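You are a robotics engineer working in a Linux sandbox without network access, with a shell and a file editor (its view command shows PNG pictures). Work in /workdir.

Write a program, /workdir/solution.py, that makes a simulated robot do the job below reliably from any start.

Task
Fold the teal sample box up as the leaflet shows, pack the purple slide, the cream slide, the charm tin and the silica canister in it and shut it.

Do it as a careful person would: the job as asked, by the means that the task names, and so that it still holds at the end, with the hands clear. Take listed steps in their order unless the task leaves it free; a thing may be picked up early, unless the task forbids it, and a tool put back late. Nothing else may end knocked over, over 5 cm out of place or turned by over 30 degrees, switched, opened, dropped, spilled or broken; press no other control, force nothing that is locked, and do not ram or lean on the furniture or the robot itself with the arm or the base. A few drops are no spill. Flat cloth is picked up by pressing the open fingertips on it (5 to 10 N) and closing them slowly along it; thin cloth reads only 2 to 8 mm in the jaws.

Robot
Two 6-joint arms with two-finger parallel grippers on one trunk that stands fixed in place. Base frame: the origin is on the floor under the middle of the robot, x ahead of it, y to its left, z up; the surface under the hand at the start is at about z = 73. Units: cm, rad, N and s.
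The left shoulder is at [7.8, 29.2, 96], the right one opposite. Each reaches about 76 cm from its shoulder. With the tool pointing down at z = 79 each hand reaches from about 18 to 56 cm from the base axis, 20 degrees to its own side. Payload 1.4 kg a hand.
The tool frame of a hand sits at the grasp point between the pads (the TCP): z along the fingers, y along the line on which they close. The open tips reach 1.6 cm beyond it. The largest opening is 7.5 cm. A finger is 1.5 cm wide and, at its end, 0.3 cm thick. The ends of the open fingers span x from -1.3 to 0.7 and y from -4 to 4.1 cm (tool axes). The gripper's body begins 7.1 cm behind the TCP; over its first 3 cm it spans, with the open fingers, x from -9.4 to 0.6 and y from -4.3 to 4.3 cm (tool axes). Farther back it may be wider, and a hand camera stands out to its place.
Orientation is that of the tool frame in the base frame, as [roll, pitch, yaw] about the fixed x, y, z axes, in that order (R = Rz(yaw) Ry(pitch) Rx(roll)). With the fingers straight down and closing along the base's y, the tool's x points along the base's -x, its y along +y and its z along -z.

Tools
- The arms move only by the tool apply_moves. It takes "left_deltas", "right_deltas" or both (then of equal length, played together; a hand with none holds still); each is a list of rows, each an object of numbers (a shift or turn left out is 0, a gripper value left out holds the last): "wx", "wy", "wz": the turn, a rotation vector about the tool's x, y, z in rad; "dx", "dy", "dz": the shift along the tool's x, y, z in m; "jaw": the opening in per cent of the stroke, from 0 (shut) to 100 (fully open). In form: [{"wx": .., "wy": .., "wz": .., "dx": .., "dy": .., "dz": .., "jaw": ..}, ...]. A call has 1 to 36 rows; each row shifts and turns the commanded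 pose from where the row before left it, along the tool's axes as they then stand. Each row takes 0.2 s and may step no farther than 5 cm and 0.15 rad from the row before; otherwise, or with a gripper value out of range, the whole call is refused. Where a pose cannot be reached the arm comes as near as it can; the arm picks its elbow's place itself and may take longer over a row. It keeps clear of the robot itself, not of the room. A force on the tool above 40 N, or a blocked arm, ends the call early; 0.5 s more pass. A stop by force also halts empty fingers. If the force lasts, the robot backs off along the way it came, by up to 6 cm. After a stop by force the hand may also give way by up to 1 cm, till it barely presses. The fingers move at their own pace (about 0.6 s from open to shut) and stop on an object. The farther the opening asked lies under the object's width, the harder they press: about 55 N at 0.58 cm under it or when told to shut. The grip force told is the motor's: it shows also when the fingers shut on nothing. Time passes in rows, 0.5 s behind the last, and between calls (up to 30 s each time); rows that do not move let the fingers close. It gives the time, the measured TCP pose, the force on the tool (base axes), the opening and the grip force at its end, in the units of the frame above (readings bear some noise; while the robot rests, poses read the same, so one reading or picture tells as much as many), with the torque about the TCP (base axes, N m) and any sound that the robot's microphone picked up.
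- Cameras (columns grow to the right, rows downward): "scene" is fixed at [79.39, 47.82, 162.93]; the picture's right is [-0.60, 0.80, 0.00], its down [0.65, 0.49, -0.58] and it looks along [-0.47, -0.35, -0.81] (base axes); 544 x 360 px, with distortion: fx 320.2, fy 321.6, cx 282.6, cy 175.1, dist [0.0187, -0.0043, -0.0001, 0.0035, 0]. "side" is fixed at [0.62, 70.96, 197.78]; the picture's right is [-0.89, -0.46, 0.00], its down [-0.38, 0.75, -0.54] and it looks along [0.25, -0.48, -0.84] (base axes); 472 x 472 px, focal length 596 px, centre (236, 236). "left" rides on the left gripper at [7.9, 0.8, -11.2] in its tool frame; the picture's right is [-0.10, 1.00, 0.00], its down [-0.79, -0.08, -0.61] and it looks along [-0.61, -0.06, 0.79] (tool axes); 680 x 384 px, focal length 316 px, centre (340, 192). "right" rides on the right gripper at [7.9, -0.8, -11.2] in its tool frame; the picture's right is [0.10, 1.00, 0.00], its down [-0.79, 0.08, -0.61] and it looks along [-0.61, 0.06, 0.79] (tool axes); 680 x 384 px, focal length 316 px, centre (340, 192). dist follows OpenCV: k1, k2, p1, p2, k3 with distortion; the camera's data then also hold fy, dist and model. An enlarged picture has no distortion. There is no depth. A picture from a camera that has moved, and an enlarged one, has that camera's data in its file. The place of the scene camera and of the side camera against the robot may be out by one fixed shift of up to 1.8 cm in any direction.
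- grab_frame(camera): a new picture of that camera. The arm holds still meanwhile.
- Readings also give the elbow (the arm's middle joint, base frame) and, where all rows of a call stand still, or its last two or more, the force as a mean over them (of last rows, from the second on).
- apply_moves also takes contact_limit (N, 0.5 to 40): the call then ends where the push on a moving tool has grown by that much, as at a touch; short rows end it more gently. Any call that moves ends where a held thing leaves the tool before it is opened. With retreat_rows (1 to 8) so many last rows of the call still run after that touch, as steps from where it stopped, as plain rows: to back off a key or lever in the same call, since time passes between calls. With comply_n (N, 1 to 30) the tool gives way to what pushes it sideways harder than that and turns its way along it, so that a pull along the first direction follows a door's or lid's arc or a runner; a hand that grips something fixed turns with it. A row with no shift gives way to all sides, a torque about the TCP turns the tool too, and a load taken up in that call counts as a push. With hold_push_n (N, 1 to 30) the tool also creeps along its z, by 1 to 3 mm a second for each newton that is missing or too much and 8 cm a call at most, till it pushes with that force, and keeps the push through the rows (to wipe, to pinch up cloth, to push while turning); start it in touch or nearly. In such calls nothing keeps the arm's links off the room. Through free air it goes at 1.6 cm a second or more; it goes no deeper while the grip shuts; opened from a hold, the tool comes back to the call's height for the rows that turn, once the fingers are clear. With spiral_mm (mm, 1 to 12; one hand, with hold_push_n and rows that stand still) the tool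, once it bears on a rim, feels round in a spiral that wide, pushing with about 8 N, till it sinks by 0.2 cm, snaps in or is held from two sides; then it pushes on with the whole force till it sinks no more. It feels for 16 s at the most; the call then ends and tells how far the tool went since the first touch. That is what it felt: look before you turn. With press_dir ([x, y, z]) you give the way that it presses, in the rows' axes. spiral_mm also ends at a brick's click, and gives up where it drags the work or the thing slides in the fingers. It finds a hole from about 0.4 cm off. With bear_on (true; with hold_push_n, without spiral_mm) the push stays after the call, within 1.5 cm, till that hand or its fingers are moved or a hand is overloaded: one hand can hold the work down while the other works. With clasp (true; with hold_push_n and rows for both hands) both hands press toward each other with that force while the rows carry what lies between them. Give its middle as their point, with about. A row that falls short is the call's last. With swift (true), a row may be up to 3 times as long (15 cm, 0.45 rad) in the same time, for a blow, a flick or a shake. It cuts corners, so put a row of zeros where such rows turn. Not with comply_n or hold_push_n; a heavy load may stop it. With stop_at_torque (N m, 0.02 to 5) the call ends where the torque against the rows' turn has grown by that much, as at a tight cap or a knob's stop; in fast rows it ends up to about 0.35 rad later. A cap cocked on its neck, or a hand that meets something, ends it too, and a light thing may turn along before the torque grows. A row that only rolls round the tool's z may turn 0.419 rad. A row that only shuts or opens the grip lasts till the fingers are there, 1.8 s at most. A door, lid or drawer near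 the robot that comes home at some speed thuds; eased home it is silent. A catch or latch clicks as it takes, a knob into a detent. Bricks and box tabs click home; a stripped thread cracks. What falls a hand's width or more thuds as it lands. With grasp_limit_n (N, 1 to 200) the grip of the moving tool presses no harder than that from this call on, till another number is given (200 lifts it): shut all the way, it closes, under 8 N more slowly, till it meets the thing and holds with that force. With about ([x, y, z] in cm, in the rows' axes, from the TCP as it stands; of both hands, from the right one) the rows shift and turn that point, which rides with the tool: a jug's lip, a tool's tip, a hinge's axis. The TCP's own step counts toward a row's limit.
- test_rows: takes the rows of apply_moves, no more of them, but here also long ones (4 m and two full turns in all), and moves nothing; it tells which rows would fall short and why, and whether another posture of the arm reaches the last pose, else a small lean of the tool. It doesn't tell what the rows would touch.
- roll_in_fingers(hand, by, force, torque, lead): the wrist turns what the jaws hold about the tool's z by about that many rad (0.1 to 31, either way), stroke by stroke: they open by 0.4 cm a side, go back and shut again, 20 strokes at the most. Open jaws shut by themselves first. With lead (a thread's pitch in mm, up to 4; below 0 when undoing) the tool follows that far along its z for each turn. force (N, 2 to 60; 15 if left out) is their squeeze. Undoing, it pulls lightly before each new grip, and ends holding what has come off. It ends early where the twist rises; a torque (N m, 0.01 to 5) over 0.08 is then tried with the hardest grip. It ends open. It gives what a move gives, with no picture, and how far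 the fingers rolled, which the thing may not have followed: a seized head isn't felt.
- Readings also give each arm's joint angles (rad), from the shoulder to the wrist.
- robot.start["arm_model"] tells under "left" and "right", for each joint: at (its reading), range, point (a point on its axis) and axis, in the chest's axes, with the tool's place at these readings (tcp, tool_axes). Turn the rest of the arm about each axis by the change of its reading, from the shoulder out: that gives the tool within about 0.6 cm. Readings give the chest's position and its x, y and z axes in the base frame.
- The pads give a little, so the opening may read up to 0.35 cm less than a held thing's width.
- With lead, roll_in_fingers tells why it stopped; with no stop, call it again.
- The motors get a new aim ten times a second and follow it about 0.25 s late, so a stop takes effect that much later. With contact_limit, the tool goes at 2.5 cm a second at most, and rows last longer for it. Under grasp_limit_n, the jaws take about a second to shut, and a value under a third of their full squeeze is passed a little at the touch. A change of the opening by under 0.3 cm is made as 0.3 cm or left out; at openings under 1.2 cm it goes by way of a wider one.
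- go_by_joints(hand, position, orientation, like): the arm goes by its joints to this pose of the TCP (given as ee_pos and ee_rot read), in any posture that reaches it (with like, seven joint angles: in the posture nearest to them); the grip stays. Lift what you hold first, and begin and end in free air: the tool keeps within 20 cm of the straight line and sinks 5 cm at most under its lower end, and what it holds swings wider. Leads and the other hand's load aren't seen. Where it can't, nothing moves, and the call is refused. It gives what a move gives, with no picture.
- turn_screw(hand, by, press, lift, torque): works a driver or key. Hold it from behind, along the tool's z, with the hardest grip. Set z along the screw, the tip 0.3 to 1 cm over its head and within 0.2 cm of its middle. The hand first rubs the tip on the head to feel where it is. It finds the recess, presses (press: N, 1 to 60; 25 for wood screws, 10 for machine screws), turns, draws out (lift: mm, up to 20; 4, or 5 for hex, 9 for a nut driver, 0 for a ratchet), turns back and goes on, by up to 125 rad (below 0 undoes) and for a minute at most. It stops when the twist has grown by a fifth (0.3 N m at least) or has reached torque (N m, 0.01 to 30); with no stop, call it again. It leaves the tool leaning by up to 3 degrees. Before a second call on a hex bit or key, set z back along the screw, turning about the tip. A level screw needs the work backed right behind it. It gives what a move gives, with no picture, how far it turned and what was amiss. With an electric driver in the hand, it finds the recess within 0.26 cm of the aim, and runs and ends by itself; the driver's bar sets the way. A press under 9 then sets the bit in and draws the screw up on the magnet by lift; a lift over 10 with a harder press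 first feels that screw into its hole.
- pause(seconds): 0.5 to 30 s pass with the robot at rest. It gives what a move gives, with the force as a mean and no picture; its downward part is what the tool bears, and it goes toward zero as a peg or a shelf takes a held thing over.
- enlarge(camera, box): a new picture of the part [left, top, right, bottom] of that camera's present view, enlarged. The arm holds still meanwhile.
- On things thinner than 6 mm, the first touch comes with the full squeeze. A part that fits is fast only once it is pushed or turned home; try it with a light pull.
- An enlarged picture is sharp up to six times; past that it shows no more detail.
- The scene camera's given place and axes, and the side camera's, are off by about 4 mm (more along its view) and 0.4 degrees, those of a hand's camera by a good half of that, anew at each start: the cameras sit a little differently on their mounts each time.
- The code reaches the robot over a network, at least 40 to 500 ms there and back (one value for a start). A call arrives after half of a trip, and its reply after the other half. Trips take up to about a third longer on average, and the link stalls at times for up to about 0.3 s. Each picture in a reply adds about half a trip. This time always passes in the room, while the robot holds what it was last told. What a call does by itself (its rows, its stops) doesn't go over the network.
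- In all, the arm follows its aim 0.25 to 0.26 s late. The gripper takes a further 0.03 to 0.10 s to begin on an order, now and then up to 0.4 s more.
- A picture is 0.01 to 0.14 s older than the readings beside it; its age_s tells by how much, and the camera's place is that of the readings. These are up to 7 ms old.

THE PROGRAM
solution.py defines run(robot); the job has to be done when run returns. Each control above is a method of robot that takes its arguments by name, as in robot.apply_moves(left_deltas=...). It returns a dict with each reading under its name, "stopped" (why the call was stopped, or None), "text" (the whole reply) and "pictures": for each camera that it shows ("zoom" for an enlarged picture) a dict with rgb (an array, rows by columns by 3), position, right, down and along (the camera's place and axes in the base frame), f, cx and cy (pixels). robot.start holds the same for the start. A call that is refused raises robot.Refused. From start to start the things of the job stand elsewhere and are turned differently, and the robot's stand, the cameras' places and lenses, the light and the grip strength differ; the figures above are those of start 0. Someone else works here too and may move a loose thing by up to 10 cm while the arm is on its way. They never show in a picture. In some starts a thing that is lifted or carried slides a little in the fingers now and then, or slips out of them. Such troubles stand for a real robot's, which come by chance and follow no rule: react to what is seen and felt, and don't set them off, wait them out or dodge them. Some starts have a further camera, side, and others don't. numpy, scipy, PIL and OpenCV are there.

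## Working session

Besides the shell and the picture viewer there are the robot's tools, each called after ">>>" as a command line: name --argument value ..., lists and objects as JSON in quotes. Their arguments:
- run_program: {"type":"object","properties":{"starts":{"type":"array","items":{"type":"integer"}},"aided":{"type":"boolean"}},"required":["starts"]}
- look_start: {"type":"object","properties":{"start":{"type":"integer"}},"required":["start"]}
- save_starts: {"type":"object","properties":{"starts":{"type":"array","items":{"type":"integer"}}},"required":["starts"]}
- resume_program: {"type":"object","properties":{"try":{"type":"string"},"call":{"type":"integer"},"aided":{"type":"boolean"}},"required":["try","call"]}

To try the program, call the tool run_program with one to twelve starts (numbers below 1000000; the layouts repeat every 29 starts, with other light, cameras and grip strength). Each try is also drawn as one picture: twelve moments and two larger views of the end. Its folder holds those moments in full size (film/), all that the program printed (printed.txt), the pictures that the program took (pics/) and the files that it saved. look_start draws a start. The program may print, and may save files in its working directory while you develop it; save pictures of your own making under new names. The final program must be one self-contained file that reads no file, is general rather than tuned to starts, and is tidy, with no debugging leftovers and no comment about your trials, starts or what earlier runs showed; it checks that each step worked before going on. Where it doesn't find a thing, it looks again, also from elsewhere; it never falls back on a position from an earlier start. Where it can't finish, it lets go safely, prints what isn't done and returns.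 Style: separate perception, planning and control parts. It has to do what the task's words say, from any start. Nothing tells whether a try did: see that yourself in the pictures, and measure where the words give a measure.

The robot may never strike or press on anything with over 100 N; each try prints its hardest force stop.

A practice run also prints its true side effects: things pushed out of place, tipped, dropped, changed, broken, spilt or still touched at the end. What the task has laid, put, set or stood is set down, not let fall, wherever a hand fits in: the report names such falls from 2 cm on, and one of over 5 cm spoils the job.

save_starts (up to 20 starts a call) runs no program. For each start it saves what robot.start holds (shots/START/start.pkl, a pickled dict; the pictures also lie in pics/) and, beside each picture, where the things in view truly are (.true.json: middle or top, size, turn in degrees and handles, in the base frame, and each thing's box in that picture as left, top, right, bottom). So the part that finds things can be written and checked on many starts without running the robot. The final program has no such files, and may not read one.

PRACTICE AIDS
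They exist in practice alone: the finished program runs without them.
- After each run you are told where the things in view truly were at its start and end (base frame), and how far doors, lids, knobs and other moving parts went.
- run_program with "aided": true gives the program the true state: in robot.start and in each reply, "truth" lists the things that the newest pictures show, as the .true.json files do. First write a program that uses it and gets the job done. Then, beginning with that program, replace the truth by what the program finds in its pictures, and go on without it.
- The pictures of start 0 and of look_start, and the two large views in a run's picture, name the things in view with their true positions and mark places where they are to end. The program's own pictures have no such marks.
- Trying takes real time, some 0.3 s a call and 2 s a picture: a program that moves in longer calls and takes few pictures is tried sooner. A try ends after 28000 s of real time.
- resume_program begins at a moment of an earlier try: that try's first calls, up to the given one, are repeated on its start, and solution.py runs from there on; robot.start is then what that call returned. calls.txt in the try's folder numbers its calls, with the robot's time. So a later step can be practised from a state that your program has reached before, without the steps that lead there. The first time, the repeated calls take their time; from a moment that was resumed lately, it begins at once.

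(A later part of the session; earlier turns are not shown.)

```bash
cd /workdir && cat src/a_geometry.py
```

```text
"""Folds the teal sample box, packs the four samples into it and shuts it.

Parts: geometry (frames, the box, the arms), perception, planning, control and the task itself.
Lengths are in cm, forces in N; angles are in degrees except for joint angles and rotation vectors.
"""
import contextlib
import copy
import itertools
import math
import re
from dataclasses import dataclass, replace
from functools import cached_property, partial

import cv2
import numpy as np
from scipy.spatial import cKDTree
from scipy.spatial.transform import Rotation

HANDS = ("left", "right")
TABLE = 73.0
EX, EY, EZ = np.eye(3)


class Unfinished(Exception):
    """A step could not be brought to its end."""


def other(hand):
    return HANDS[1 - HANDS.index(hand)]


# ======================================================================================================
# Geometry: frames
# ======================================================================================================

def unit(v):
    v = np.asarray(v, float)
    return v / np.linalg.norm(v, axis=-1, keepdims=True)


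def sin(degrees):
    return np.sin(np.radians(degrees))


def cos(degrees):
    return np.cos(np.radians(degrees))


def wrapped(degrees):
    return (degrees + 180) % 360 - 180


def turned(vector):
    """Rotation matrix of a rotation vector."""
    return cv2.Rodrigues(np.array(vector, float))[0]


def turn_vector(R):
    return Rotation.from_matrix(R).as_rotvec()


def rotation(axis, degrees):
    return turned(unit(axis) * math.radians(degrees))


def pose(position=(0, 0, 0), R=np.eye(3)):
    T = np.eye(4)
    T[:3, :3], T[:3, 3] = R, position
    return T


def inverse(T):
    return pose(-T[:3, :3].T @ T[:3, 3], T[:3, :3].T)


def moved(T, points):
    return np.asarray(points, float) @ T[:3, :3].T + T[:3, 3]


def swung(point, axis, degrees):
    """The motion that turns things about a line."""
    R = rotation(axis, degrees)
    return pose(point - R @ point, R)


def shifted(T, by):
    return pose(T[:3, 3] + by, T[:3, :3])


def between(A, B, share):
    turn = turn_vector(A[:3, :3].T @ B[:3, :3])
    return pose(A[:3, 3] + (B[:3, 3] - A[:3, 3]) * share, A[:3, :3] @ turned(turn * share))


def gap(A, B):
    """Distance and angle (rad) between two poses."""
    return np.linalg.norm(B[:3, 3] - A[:3, 3]), np.linalg.norm(turn_vector(A[:3, :3].T @ B[:3, :3]))


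def flat_pose(x, y, yaw):
    return pose((x, y, TABLE), rotation(EZ, yaw))


def heading(v):
    return math.degrees(math.atan2(v[1], v[0]))


def place_of(T):
    """The x, y and yaw of a level pose."""
    return np.array([*T[:2, 3], heading(T[:, 0])])


def toward(degrees):
    return np.array([cos(degrees), sin(degrees), 0.0])


def tool_axes(z, x):
    """Orientation with the fingers along z and the camera's side as near to x as can be."""
    z = unit(z)
    x = unit(x - z * (z @ x))
    return np.stack([x, np.cross(z, x), z], 1)


def tool_pose(point, R, at):
    """Pose of the tool whose own point `at` lies on `point`."""
    return pose(point - R @ at, R)


# ======================================================================================================
# Geometry: the box. Its frame lies under the middle of the base, x along the front wall, y to the lid.
# ======================================================================================================

CARD = 0.25
RIM = 6.15
HALF_LENGTH, HALF_WIDTH = 10.65, 7.65


@dataclass
class Panel:
    """A panel of the flat blank; it folds up about `axis` through `hinge`, which lie on its parent."""
    parent: str
    hinge: tuple
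    axis: tuple
    outline: np.ndarray


def blank_panels():
    def symmetric(*half):
        return np.array([*half, *((-x, y) for x, y in reversed(half))])

    def mirrored(points, sx, sy=1):
        return (np.array(points) * (sx, sy))[::sx * sy]

    panels = {
        "base": Panel("", (0, 0), (0, 0), symmetric((10.65, -7.65), (10.65, 7.65))),
        "front": Panel("base", (0, -7.65), (-1, 0), symmetric((10.75, -13.575), (10.75, -8.2), (10.65, -7.65))),
        "top": Panel("front", (0, -13.575), (-1, 0), symmetric((10.38, -14.225), (10.38, -13.575))),
        "inner": Panel("top", (0, -14.225), (-1, 0), symmetric(
            (4.15, -19.83), (4.35, -20.1), (7.35, -20.1), (7.55, -19.83), (10.08, -19.83), (10.38, -14.225))),
        "back": Panel("base", (0, 7.65), (1, 0), symmetric((10.65, 7.65), (10.65, 13.575))),
        "lid": Panel("back", (0, 13.575), (1, 0), symmetric((10.21, 13.575), (10.21, 27.87))),
        "flap": Panel("lid", (0, 27.87), (1, 0), symmetric((9.7, 27.87), (8.45, 32.87))),
    }
    side = [(10.65, -7.33), (16.56, -7.33), (16.56, 7.33), (10.65, 7.33)]
    ear = [(10.93, 7.33), (16.38, 7.33), (16.38, 11.3), (15.38, 13.27), (10.93, 13.27)]
    wing = [(10.21, 14.25), (11.2, 14.45), (12.2, 15.1), (13.2, 16.25), (14.2, 17.8), (15.22, 19.8),
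            (15.22, 25.2), (10.21, 27.2)]
    for s, sign in ((1, "+"), (-1, "-")):
        panels["side" + sign] = Panel("base", (10.65 * s, 0), (0, -s), mirrored(side, s))
        panels["front ear" + sign] = Panel("side" + sign, (13.65 * s, -7.33), (-1, 0), mirrored(ear, s, -1))
        panels["back ear" + sign] = Panel("side" + sign, (13.65 * s, 7.33), (1, 0), mirrored(ear, s))
        panels["wing" + sign] = Panel("lid", (10.21 * s, 22.0), (0, -s), mirrored(wing, s))
    return panels


PANELS = blank_panels()
CREASES = [name for name in PANELS if name != "base"]


def creases_under(name):
    """The creases that move a panel, its own first."""
    return [] if name == "base" else [name] + creases_under(PANELS[name].parent)


def edge_samples(outline, step):
    """Points along a polygon, and the direction of the edge at each."""
    points, directions = [], []
    for a, b in zip(outline, np.roll(outline, -1, 0)):
        count = int(np.linalg.norm(b - a) / step)
        points += [a + (b - a) * (i + 0.5) / count for i in range(count)]
        directions += [unit(b - a)] * count
    return np.array(points), np.array(directions)


def surface_samples(outline):
    low, high = outline.min(0), outline.max(0)
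    grid = itertools.product(np.arange(low[0] + 1, high[0], 1.8), np.arange(low[1] + 1, high[1], 1.8))
    contour = outline.astype(np.float32)
    inside = [p for p in grid if cv2.pointPolygonTest(contour, p, False) > 0]
    return np.vstack([outline, edge_samples(outline, 0.8)[0], np.reshape(inside, (-1, 2))])


def lifted(points, z):
    return np.c_[points, np.full(len(points), z)]


SURFACES = {name: lifted(surface_samples(panel.outline), CARD / 2) for name, panel in PANELS.items()}


class Box:
    """The box at one moment: where it lies and how far each crease is folded."""

    def __init__(self, place, angles=None):
        self.place = place
        self.angles = {name: 0.0 for name in CREASES} | (angles or {})
        self.frames = {"base": place}
        for name in CREASES:
            panel = PANELS[name]
            fold = swung(np.array([*panel.hinge, CARD / 2]), (*panel.axis, 0), self.angles[name])
            self.frames[name] = self.frames[panel.parent] @ fold

    def folded(self, angles):
        return Box(self.place, self.angles | angles)

    def at(self, place):
        """The same shape at another place (x, y, yaw)."""
        box = copy.copy(self)
        box.place = flat_pose(*place)
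        box.frames = {name: box.place @ inverse(self.place) @ frame for name, frame in self.frames.items()}
        return box

    def point(self, x, y, z=0.0, on="base"):
        return moved(self.frames[on], (x, y, z))

    def direction(self, v, on="base"):
        return self.frames[on][:3, :3] @ v

    def crease(self, name):
        """A point on a crease and its axis."""
        panel = PANELS[name]
        return self.point(*panel.hinge, CARD / 2, panel.parent), self.direction((*panel.axis, 0), panel.parent)

    def fold_axes(self, name):
        """A point on a crease, its axis, the way the unfolded panel points, and the parent's inner normal."""
        point, axis = self.crease(name)
        up = self.direction(EZ, PANELS[name].parent)
        return point, axis, np.cross(up, axis), up

    def cloud(self, without=()):
        return np.vstack([moved(self.frames[name], SURFACES[name]) for name in PANELS if name not in without])


# ======================================================================================================
# Geometry: the samples, each made of convex parts. A slide's toe points along its y.
# ======================================================================================================

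def sole(*stations):
    """A piece of a slide's sole, from its (y, left edge, right edge) at some stations."""
    return np.array([(x, y, z) for y, *edges in stations for x in edges for z in (0.2, 1.5)])


def disc(radius, z):
    return np.array([(radius * cos(angle), radius * sin(angle), z) for angle in range(0, 360, 20)])


SLIDE = [sole((-6.7, -0.4, 0.4), (-6.3, -1.35, 1.3), (-5.5, -1.8, 1.8), (-4.2, -1.95, 1.9), (-2, -1.85, 1.95)),
         sole((-2, -1.85, 1.95), (0, -2.0, 2.15), (2, -2.35, 2.55)),
         sole((2, -2.35, 2.55), (4.2, -2.3, 2.5), (5.5, -1.9, 2.0), (6.3, -1.3, 1.2), (6.7, -0.2, 0.2)),
         np.array([(half * cos(angle), y, 1.5 + rise * sin(angle))
                   for y, half, rise in ((-1.15, 2.2, 2.8), (3.7, 2.5, 1.1)) for angle in range(0, 181, 30)])]
TIN, CANISTER = ([np.vstack([disc(radius, 0), disc(radius, height)])] for radius, height in ((1.75, 2.2), (1.2, 3.0)))


@dataclass
class Sample:
    name: str
    parts: list
    radius: float  # round its spine
    slot: tuple  # its place in the box: toward the robot, and toward the lid
    place: np.ndarray = None  # x, y, yaw

    @property
    def is_slide(self):
        return self.parts is SLIDE

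    def at(self, place):
        return replace(self, place=np.array(place, float))

    def spine(self):
        return moved(flat_pose(*self.place), np.outer(np.linspace(-4.3, 4.3, 5) * self.is_slide, EY))

    def room(self, points):
        """Its least distance from points, seen from above."""
        return np.linalg.norm(self.spine()[:, None, :2] - points[:, :2], axis=-1).min(initial=99) - self.radius

    def distance(self, sample):
        return np.linalg.norm(self.place[:2] - sample.place[:2])

    def cloud(self):
        points = np.vstack(self.parts)
        return moved(flat_pose(*self.place), np.vstack([points, points * (0.5, 0.8, 1)]))


SAMPLES = [Sample("purple slide", SLIDE, 2.4, (-2.3, -2.1)), Sample("cream slide", SLIDE, 2.4, (-2.3, 4.0)),
           Sample("charm tin", TIN, 1.75, (7.3, -2.0)), Sample("silica canister", CANISTER, 1.2, (7.5, 3.0))]


# ======================================================================================================
# Geometry: the arms
# ======================================================================================================

FINGER_TIP = 1.6
FULL_OPENING = 7.5
MOTOR_GIVE = 1 / np.array([80, 80, 80, 10, 10, 10])  # rad per N m, seen in the readings
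LINK_GIVE = np.radians([0, 0.05, 0.1, 0.6, 0.6, 0.3])  # rad per N m, hidden from the readings


def about(axis, angles):
    """Rotation matrices about the x, y or z axis (0, 1, 2) for an array of angles (rad)."""
    R = np.zeros(np.shape(angles) + (3, 3))
    i, j = (axis + 1) % 3, (axis + 2) % 3
    R[..., axis, axis] = 1
    R[..., i, i] = R[..., j, j] = np.cos(angles)
    R[..., j, i] = np.sin(angles)
    R[..., i, j] = -np.sin(angles)
    return R


class Kinematics:
    """An arm in closed form: a swivel, three pitch joints in one plane, a wrist yaw and a roll.

    Joint values count from the stretched, level arm. All methods take arrays of joints or poses too.
    """

    def __init__(self, start, hand):
        model = start["arm_model"][hand]
        used = [i for i, (low, high) in enumerate(model["range"]) if high > low]
        chest = pose(start["chest position"], np.array(start["chest axes"]).T)
        points = moved(chest, np.array(model["point"])[used])
        axes = unit(np.array(model["axis"])[used] @ chest[:3, :3].T)
        tool = chest @ pose(model["tcp"], Rotation.from_matrix(np.array(model["tool_axes"]).T).as_matrix())

        wrist = points[5] + axes[5] * ((points[4] - points[5]) @ axes[5])
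        self.foot = points[0] * (1, 1, 0)
        swivel = math.radians(heading(wrist - self.foot))
        plane = (np.array([*points[1:4], wrist]) - self.foot) @ about(2, swivel)
        self.shoulder = plane[0] * (1, 0, 1)
        links = np.diff(plane, axis=0)
        self.lengths = np.hypot(links[:, 0], links[:, 2])
        pitches = np.arctan2(-links[:, 2], links[:, 0])
        R = about(2, swivel) @ about(1, pitches[2])
        fingers = tool[:3, 2] @ R
        yaw = math.atan2(fingers[1], fingers[0])
        self.flange = inverse(pose(wrist, R @ about(2, yaw))) @ tool

        joints = np.array([swivel, *np.diff(pitches, prepend=0), yaw, 0])
        signs = np.sign((self.chain(joints)[2] * axes).sum(1))
        travel = np.array(model["range"])[used] - np.array(model["at"])[used, None]
        self.low, self.high = np.sort(joints[:, None] + signs[:, None] * travel, axis=1).T

    def chain(self, q):
        """The tool's pose, a point on each joint's axis, and the axes."""
        swivel = about(2, q[..., 0])
        points = [self.foot + 0 * swivel[..., 0], self.foot + swivel @ self.shoulder]
        for length, pitch in zip(self.lengths, np.moveaxis(np.cumsum(q[..., 1:4], -1), -1, 0)):
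            link = swivel @ about(1, pitch)
            points.append(points[-1] + length * link[..., 0])
        T = np.zeros(q.shape[:-1] + (4, 4))
        T[..., :3, :3] = link @ about(2, q[..., 4]) @ about(0, q[..., 5])
        T[..., :3, 3], T[..., 3, 3] = points[-1], 1
        axes = [swivel[..., 2], *[swivel[..., 1]] * 3, link[..., 2], T[..., :3, 0]]
        return T @ self.flange, np.stack(points + points[-1:], -2), np.stack(axes, -2)

    def tool(self, q):
        return self.chain(q)[0]

    def solve(self, T):
        """Joints for a pose, and the margin (rad) to the nearest limit: below zero it is out of reach."""
        T = T @ inverse(self.flange)
        wrist = T[..., :3, 3] - self.foot
        swivel = np.arctan2(wrist[..., 1], wrist[..., 0])
        R = about(2, -swivel) @ T[..., :3, :3]
        pitch = np.arctan2(-R[..., 2, 0], R[..., 0, 0])
        yaw = np.arcsin(np.clip(R[..., 1, 0], -1, 1))
        rest = about(2, -yaw) @ about(1, -pitch) @ R
        roll = np.arctan2(rest[..., 2, 1], rest[..., 1, 1])
        upper, fore, hand = self.lengths
        out = np.hypot(wrist[..., 0], wrist[..., 1]) - self.shoulder[0] - hand * np.cos(pitch)
        up = wrist[..., 2] - self.shoulder[2] + hand * np.sin(pitch)
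        span = np.hypot(out, up)
        elbow = np.arccos(np.clip((span ** 2 - upper ** 2 - fore ** 2) / (2 * upper * fore), -1, 1))
        shoulder = np.arctan2(-up, out) - np.arctan2(fore * np.sin(elbow), upper + fore * np.cos(elbow))
        q = np.stack([swivel, shoulder, elbow, pitch - shoulder - elbow, yaw, roll], -1)
        middle = (self.low + self.high) / 2
        q = (q - middle + np.pi) % (2 * np.pi) - np.pi + middle
        margin = np.minimum(q - self.low, self.high - q).min(-1)
        return q, np.minimum(margin, (upper + fore - 0.5 - span) / 8)

    def jacobian(self, q, point):
        """Motion of a point that rides on the tool (3 rows) and turn of the tool (3 rows), per joint."""
        _, points, axes = self.chain(q)
        return np.vstack([np.cross(axes, point - points).T, axes.T])

    def torques(self, q, at, force):
        """Joint torques (N m) of a force at a point given in the tool's frame."""
        T, points, axes = self.chain(q)
        point = (T[..., :3, :3] @ np.asarray(at, float)[..., None])[..., 0] + T[..., :3, 3]
        moments = np.cross(point[..., None, :] - points, np.asarray(force, float)[..., None, :])
        return (moments * axes).sum(-1) / 100

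    def sag(self, q):
        """How far the gripper's weight bends the links."""
        return LINK_GIVE * self.torques(q, (-4.4, 0, -10), -9 * EZ)
```

```bash
cd /workdir && sed -n 1,380p src/c_planning.py
```

```text
# ======================================================================================================
# Planning: strokes of a hand, and how well they fit
# ======================================================================================================

MOST_LAG = np.array([0.16, 0.16, 0.16, 0.19, 0.18, 0.18])  # rad; a joint that lags much more counts as blocked
FULL_GRIP = 200


@dataclass
class Aim:
    """A waypoint: the tool's true pose, and the force that it is to exert there with its point `at`."""
    pose: np.ndarray
    opening: float
    box: Box = None  # the shape of the box by then
    push: np.ndarray = (0, 0, 0)
    at: np.ndarray = (0, 0, FINGER_TIP)
    pace: float = 1.0  # cm a row on the way there
    wait: int = 0  # still rows once there
    grip: float = FULL_GRIP
    feel: bool = False  # whether to check there if the push was right


@dataclass
class Stroke:
    """The waypoints of one hand from free air to free air; its fingers may touch the named panels."""
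    hand: str
    aims: list
    touches: tuple = ()
    merit: float = 0.0
    margin: float = 0.0  # room that it needs beyond the usual
    joints: np.ndarray = None

    @property
    def widest(self):
        return max(aim.opening for aim in self.aims)


def displaced(stroke, motion):
    """The same stroke on something that has moved."""
    return replace(stroke, aims=[replace(aim, pose=motion @ aim.pose, push=motion[:3, :3] @ aim.push) for aim in stroke.aims])


def commanded_joints(belief, hand, aims):
    """The joint commands that bring the soft, miscalibrated arm to the aims, their least margin,
    and by what factor the hardest push is more than the arm can give."""
    arm = belief.arms[hand]
    joints, margin = arm.solve(np.array([aim.pose for aim in aims]))
    torques = arm.torques(joints, [aim.at for aim in aims], [aim.push for aim in aims])
    strain = np.maximum(1, (abs(torques) * MOTOR_GIVE / MOST_LAG).max(1, keepdims=True))
    torques /= strain
    joints = joints - belief.joint_errors(hand, joints - belief[hand, "offset"]) + torques * (MOTOR_GIVE + LINK_GIVE)
    if margin.min() < 0 or abs(np.diff(joints, axis=0)).max(initial=0) > 1.6:
        return joints, -1, strain.max()
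    return joints, arm.solve(arm.tool(joints))[1].min(), strain.max()


def finger_distance(points, opening):
    """Lower bound of the distance from points in the tool's frame to the wedge-shaped fingers."""
    x, y, back = points[:, 0], abs(points[:, 1]) - opening / 2, FINGER_TIP - points[:, 2]
    return np.max([-y, (y - 0.3 - 0.32 * back) * 0.95, x - 0.7, (-1.3 - 0.93 * back - x) * 0.73, -back, back - 9], 0)


def body_distance(points):
    def to_block(centre, half):
        return np.linalg.norm(np.maximum(abs(points - centre) - half, 0), axis=1)

    return np.minimum(to_block((-4.4, 0, -13.1), (5, 4.5, 6)), to_block((5, 0, -13), (5.5, 2.4, 2.6)))


BODY_CORNERS = np.array([*itertools.product((0.6, -9.4), (-4.5, 4.5), (-7.1, -19)),
                         *itertools.product((10.5,), (-2.4, 2.4), (-10.4, -15.6))])


def hand_points(aim):
    """Points on the surface of the hand at an aim."""
    fingers = [(x, side * (aim.opening / 2 + y), FINGER_TIP - back) for side in (1, -1) for back in np.arange(9)
               for x in np.linspace(0.7, -1.3 - 0.93 * back, 2 + back // 2) for y in (0, 0.3 + 0.32 * back)]
    body = itertools.product(np.linspace(0.6, -9.4, 4), np.linspace(-4.5, 4.5, 4), np.linspace(-7.1, -19, 5))
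    camera = itertools.product((3, 6, 8.5, 10.5), (-2.4, 0, 2.4), (-10.4, -13, -15.6))
    return moved(aim.pose, [*fingers, *body, *camera])


def hand_room(stroke, points):
    """Least room between a hand along its stroke and some points."""
    local = [(moved(inverse(aim.pose), points), aim.opening) for aim in stroke.aims]
    return min(min(finger_distance(p, opening).min(), body_distance(p).min()) for p, opening in local)


def clearance(stroke, obstacles):
    """Least room (cm) between the hand and all that it is not to touch."""
    room = 9.0
    for aim in stroke.aims:
        to_tool = inverse(aim.pose)
        others = moved(to_tool, np.vstack([aim.box.cloud(without=stroke.touches), obstacles]))
        everything = np.vstack([others, moved(to_tool, aim.box.cloud())])
        room = min(room, finger_distance(others, aim.opening).min() + 0.8, body_distance(everything).min() - 0.3,
                   moved(aim.pose, BODY_CORNERS)[:, 2].min() - TABLE - 0.5, 9 * (moved(aim.pose, TIP)[2] - TABLE + 0.3))
    return room


LINK_RADII = np.repeat([6.4, 6.4, 3.5], 5)


def link_points(arm, joints):
    """Points along the forearm, the wrist and the hand."""
    _, points, axes = arm.chain(joints)
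    ends = np.concatenate([points[:, 2:5], points[:, 4:5] + 14 * axes[:, 5:]], 1)
    shares = np.linspace(0, 1, 5)[:, None]
    return (ends[:, :3, None] + np.diff(ends, axis=1)[:, :, None] * shares).reshape(len(joints), -1, 3)


GUARD_BALLS = np.array([(9.5, 0, -12.5, 2.6), *((x, side * y, z, radius) for side in (1, -1) for x, y, z, radius in (
    (-1.3, 3.1, -2.2, 4.7), (0, 5.6, -5.7, 3), (-8.5, 5.6, -6.5, 3.1)))])


def trunk_room(arm, stroke):
    """Least room between an arm and the robot's platform, as the robot's own guard reckons it."""
    def distance(points):
        return np.hypot(np.maximum(points[..., 0] - 14.3, 0), np.maximum(points[..., 2] - 85.4, 0))

    centres = GUARD_BALLS[:, :3] * (1, 0.55 + 0.45 * stroke.widest / FULL_OPENING, 1)
    balls = np.array([moved(T, centres) for T in arm.tool(stroke.joints)])
    return min((distance(balls) - GUARD_BALLS[:, 3]).min(), (distance(link_points(arm, stroke.joints)) - 0.75 * LINK_RADII).min())


def arm_room(belief, first, second):
    a, b = (link_points(belief.arms[stroke.hand], stroke.joints).reshape(-1, len(LINK_RADII), 1, 3)
            for stroke in (first, second))
    distances = np.linalg.norm(a[:, None] - b.swapaxes(1, 2), axis=-1)
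    return (distances - LINK_RADII - LINK_RADII[:, None]).min()


def comfort(room, enough):
    """Zero where there is room enough, falling to -1 where there is none."""
    return -max(0.0, 1 - room / enough) ** 2


def ranked(belief, strokes, obstacles, keep=40):
    """The strokes that can be made, best first."""
    reachable = []
    for stroke in strokes:
        stroke.joints, margin, strain = commanded_joints(belief, stroke.hand, stroke.aims)
        if margin > 0.03 and (room := trunk_room(belief.arms[stroke.hand], stroke)) > 0:
            stroke.merit += comfort(margin, 0.2) + comfort(room, 2.5) - 4 * (strain - 1)
            reachable.append(stroke)
    clear = []
    for stroke in sorted(reachable, key=lambda stroke: -stroke.merit):
        room = clearance(stroke, obstacles) - stroke.margin
        if room > 0:
            stroke.merit += comfort(room, 1.5)
            clear.append(stroke)
        if len(clear) == keep:
            break
    return sorted(clear, key=lambda stroke: -stroke.merit)


def best_pairs(belief, strokes, holding, obstacles):
    """Pairs of a stroke and a hold of the other hand that leaves room for it, best first."""
    strokes, pairs = ranked(belief, strokes, obstacles, 20), []
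    for hand in {stroke.hand for stroke in strokes}:
        holds = ranked(belief, holding(other(hand)), obstacles, 150)
        for stroke in (stroke for stroke in strokes if stroke.hand == hand and holds):
            swept = np.vstack([aim.box.cloud(without=holds[0].touches) for aim in stroke.aims[::3]])
            for hold in holds:
                room = arm_room(belief, stroke, replace(hold, joints=hold.joints[-1:]))
                if room > -1:
                    lever = np.linalg.norm(hold.aims[-1].pose[:2, 3] - stroke.aims[2].pose[:2, 3])
                    pairs.append((stroke.merit + hold.merit + comfort(room, 7) - lever / 100, stroke, hold, swept))
    offered = []
    for _, stroke, hold, swept in sorted(pairs, key=lambda pair: -pair[0]):
        if (offered.count(id(stroke)) < 3 and clearance(replace(hold, aims=hold.aims[-1:]), swept) > 0.4
                and hand_room(stroke, hand_points(hold.aims[-1])) > 2):
            offered.append(id(stroke))
            yield stroke, hold


def route(arm, start, goal, obstacles, enough):
    """Free-air poses from one pose to another: up, across with the joints turning evenly, and down."""
    def above(end, height):
        inward = unit((arm.foot - end[:3, 3]) * (1, 1, 0))
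        rises = np.array([shifted(end, max(0, height - less - end[2, 3]) * EZ + pull * inward)
                          for less in (0, 3, 6) for pull in (0, 2, 4, 7)] + [end])
        return rises[np.argmax(np.append(arm.solve(rises[:-1])[1] > 0.03, True))]

    best = None
    for height in TABLE + np.array([12, 16, 21, 26, 32]):
        first, last = (arm.solve(above(end, height))[0] for end in (start, goal))
        poses = arm.tool(np.linspace(first, last, 2 + int(abs(last - first).max() / 0.2)))
        room = min(hand_room(Stroke("", [Aim(T, opening) for T in poses]), obstacles) for opening in (0, FULL_OPENING))
        if best is None or room > best[0] + 0.3:
            best = room, [*poses, goal]
        if room > enough:
            break
    return best[1]


SIGHT_LINES = np.array([toward(bearing) * cos(elevation) + EZ * sin(elevation) for elevation in (85, 72, 60, 48)
                        for bearing in range(0, 360, 90 if elevation > 80 else 30)])


def viewing_strokes(belief, box, points, context, distances, liking):
    """Poses from which a hand's camera sees the points, and as much of their context, past its own fingers.

    `liking` gives the merits of directions from the points to the camera.
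    """
    middle = points.mean(0)
    views = list(itertools.product(SIGHT_LINES, distances, range(0, 360, 30)))
    cameras = np.array([pose(middle + distance * line, tool_axes(-line, toward(roll + 1)) @ rotation(EX, -19))
                        for line, distance, roll in views])

    def shown(some):
        local = np.einsum("cpi,cij->cpj", some - cameras[:, None, :3, 3], cameras[:, :3, :3])
        u, v = np.moveaxis(local[..., :2] / np.maximum(local[..., 2:], 1), -1, 0)
        return ((abs(u) < 0.98) & (abs(v) < 0.56) & ((v < -0.17) | (abs(u) > 0.48 + 1.1 * v))).mean(1)

    merits = 3 * shown(points) + shown(context) + liking(np.array([line for line, _, _ in views]))
    for hand in HANDS:
        tools = cameras @ inverse(belief.cameras[hand])
        joints, margin = belief.arms[hand].solve(tools)
        worth = np.where((margin > 0.1) & (tools[:, 2, 3] > TABLE + 7), merits - abs(joints[:, 4:]).sum(1) / 12, -np.inf)
        for i in np.argsort(-worth)[:40]:
            if np.isfinite(worth[i]):
                yield Stroke(hand, [Aim(tools[i], FULL_OPENING, box)], merit=worth[i], margin=2.5)


# ======================================================================================================
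# Planning: the ways to fold
# ======================================================================================================

FOLDING_MOMENT = 0.55  # N cm for each cm of a crease's length


def panel_width(name):
    """How far the free edge lies from the crease, across the panel's middle."""
    panel = PANELS[name]
    reaches = (panel.outline - panel.hinge) @ np.array([-panel.axis[1], panel.axis[0]])
    return reaches[0 if name == "inner" else reaches.argmax()]


def lowest_corner(R):
    """The tool's x of that corner of a fingertip which hangs lowest."""
    return 0.3 if R[2, 0] < 0 else -1.2


def leaning(up, out, axis, lean, flip):
    """Fingers down, closing across the crease, and leaning along it."""
    return rotation(out, lean) @ tool_axes(-up, flip * axis)


def lifting_strokes(box, name, places):
    """Raises a flat panel a little: one finger presses beside the crease, the other grips the free edge.

    The first pinch has only the card's thickness to hold on to; the second gets under the raised edge.
    """
    point, axis, out, up = box.fold_axes(name)
    span = panel_width(name) + 1.0
    wide = span + 0.6
    for hand, along, lean, flip, swing in itertools.product(HANDS, places, (-28, -15, 0, 15, 28), (1, -1), (32, 28)):
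        R = leaning(up, out, axis, lean, flip)
        outer = np.sign(R[:, 1] @ out)
        foot = point + along * axis - 1.0 * out + CARD / 2 * up

        def aim(width, angle, opening, height=0.0, press=0, share=0.0, **more):
            tip = np.array([lowest_corner(R), -outer * width / 2, FINGER_TIP])
            return Aim(tool_pose(foot + height * up, rotation(axis, angle) @ R, tip), opening,
                       box.folded({name: max(angle, 0)}), -press * up, tip + outer * share * width * EY, **more)

        def pinch(press, grip, angle, wait):
            held = dict(press=press, grip=grip)
            return [aim(wide, -2, wide, height=0.3, pace=1.5), aim(wide, -2, wide, press=press / 2, share=0.5),
                    aim(wide, -2, wide, press=press, share=0.3, wait=1, pace=1.5),
                    aim(span, -2, 0, share=0.3, wait=7, **held), aim(span, 5, 0, **held),
                    aim(span, angle / 2, 0, **held), aim(span, angle, 0, wait=wait, **held),
                    aim(wide - 0.5, angle, wide, press=press / 3, wait=1, pace=2.5),
                    aim(wide, angle - 4, wide, height=1, pace=2), aim(wide, 10, wide, height=1.5, pace=2.5)]

        aims = [aim(wide, 0, wide, height=4), *pinch(25, 12, 20, 3), *pinch(17, 8, swing, 3),
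                aim(wide, 5, wide, height=5, pace=2.5)]
        yield Stroke(hand, aims, touched_with(name), merit=(swing - 32) / 20 - abs(lean) / 200)


def touched_with(name):
    return (*creases_under(name), "base", *children(name))


def children(name):
    return [child for child in CREASES if name in creases_under(child)[1:]]


def rest_angle(folded_to):
    """Where a crease springs back to from this angle."""
    return 0.56 * folded_to


def crease_moment(name, angle, rest):
    """What it takes (N cm) to bend a crease to this angle from where it rests."""
    panel = PANELS[name]
    springy = max(15, 0.75 * rest)
    return FOLDING_MOMENT * np.ptp(panel.outline @ panel.axis) * np.clip((angle - rest) / springy, 0, 1)


def sweeping_strokes(box, name, places, end, depth, presses=(), outermost=None, tilts=(20, 10, 0)):
    """Folds a raised panel over with the pad of the trailing finger, presses it down if told, and eases it back.

    Where more panels follow, the pad slides under the outermost one like a ramp, so that they do not buckle.
    """
    point, axis, out, up = box.fold_axes(name)
    outermost = outermost or name
    edge = box.crease(outermost)[0] + panel_width(outermost) * np.cross(box.direction(EZ, outermost), axis) - point
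    width, first = math.hypot(edge @ out, edge @ up), math.degrees(math.atan2(edge @ up, edge @ out))
    for hand, along, tilt, lean, flip in itertools.product(HANDS, places, tilts, (-30, -15, 0, 15, 30), (1, -1)):
        R = rotation(axis, -tilt) @ leaning(up, out, axis, lean, flip)
        tip = np.array([lowest_corner(R), np.sign(R[:, 1] @ out) * FULL_OPENING / 2, FINGER_TIP])
        down = -up * cos(tilt) - out * sin(tilt)

        def aim(angle, rest, aside=np.zeros(3), **more):
            radial, normal = out * cos(angle) + up * sin(angle), up * cos(angle) - out * sin(angle)
            if angle < 90 - tilt:
                offset, lever = (width - 0.2) * radial + min(depth, (width * sin(angle) - 0.1) / cos(tilt)) * down, width
            else:
                offset, lever = (width - depth) * radial - CARD / 2 * normal, width - depth
            push = normal * crease_moment(name, angle, rest) / lever - 1.5 * up * (width * sin(angle) < 1.2)
            return Aim(tool_pose(point + along * axis + offset + aside, R, tip), FULL_OPENING,
                       box.folded({name: angle}), push, tip, **more)

        rest = rest_angle(end)
        ready = aim(first, first, (1.4 + 1.6 * sin(tilt)) * out)
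        aims = [raised(ready, 5), ready]
        aims += [aim(angle, first, pace=0.7, feel=angle > 60) for angle in first + (end - first) * np.linspace(0, 1, 11) ** 1.3]
        aims += [aim(end, first, feel=True, wait=2)]
        way = unit(0.4 * unit(aims[-1].push) + 0.6 * R[:, 2] - 0.3 * EZ)
        aims += [replace(aims[-1], push=press * way, feel=False, wait=3) for press in presses]
        aims += [aim(angle, rest, pace=0.5 if presses else 1) for angle in np.linspace(end, rest - 14, 6)[1:]]
        aims += [aim(rest - 14, rest, -(depth + 0.5) * down, pace=2)]
        aims += [raised(aims[-1], 3)]
        yield Stroke(hand, aims, touched_with(name), merit=(tilt - tilts[0]) / 60 - abs(lean) / 300)


SHUT_FINGERS = np.array([(x, side * (0.3 + 0.32 * back), FINGER_TIP - back) for back in np.arange(0, 7, 0.25)
                         for x in np.linspace(0.5, -1.3 - 0.93 * back, 4) for side in (1, -1)])
TIP = np.array([0, 0, FINGER_TIP])


def touching(box, name, R, spot, rest, off=0.0, **more):
    """The aim at which the shut fingers, their tip over a spot (x, y) of a panel, meet its outer face."""
    frame, panel = box.frames[name], PANELS[name]
    local = (SHUT_FINGERS - TIP) @ R.T @ frame[:3, :3] + (*spot, 0)
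    over = ((local[:, :2] > panel.outline.min(0)) & (local[:, :2] < panel.outline.max(0))).all(1)
    first = np.argmax(np.where(over, local[:, 2], -9))
    lever = np.cross(local[first] - (*panel.hinge, 0), EZ) @ (*panel.axis, 0)
    push = frame[:3, 2] * crease_moment(name, box.angles[name], rest) / max(lever, 2)
    tip = moved(frame, (*spot, -local[first, 2] - off))
    return Aim(tool_pose(tip, R, TIP), 0, box, push, SHUT_FINGERS[first], **more)


def raised(aim, by, **changes):
    return replace(aim, **dict(pose=shifted(aim.pose, by * EZ), push=np.zeros(3), wait=0, pace=2, feel=False) | changes)


def ear_strokes(box, name, end):
    """Carries an ear round its upright crease, then stands its side wall up again.

    The fingers meet the ear low and far out: a push high up would tip the wall in and jam the ear on the floor.
    Toward the end the wall gives way outward.
    """
    side, first = PANELS[name].parent, box.angles[name]
    box = box.folded({side: 84})
    point, axis, out, inward = box.fold_axes(name)
    sx, sy = np.sign(PANELS[name].hinge)
    for hand, lean, overhang, facing in itertools.product(HANDS, (18, 27, 36), (-15, -5, 5, 15, 25), range(25, 151, 25)):
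        fingers = -EZ - out * math.tan(math.radians(lean)) - inward * (1, 1, 0) * math.tan(math.radians(overhang))
        R = tool_axes(fingers, rotation(axis, facing) @ inward)

        def on_ear(angle, rest, **more):
            height, radius = (np.interp(angle, (40, 100), ends) for ends in ((1.7, 3.0), (4.5, 4.2)))
            spot = sx * (HALF_LENGTH + height), sy * (7.33 + radius)
            return touching(box.folded({name: angle, side: np.interp(angle, (90, 170), (84, 64))}), name, R, spot, rest, **more)
```

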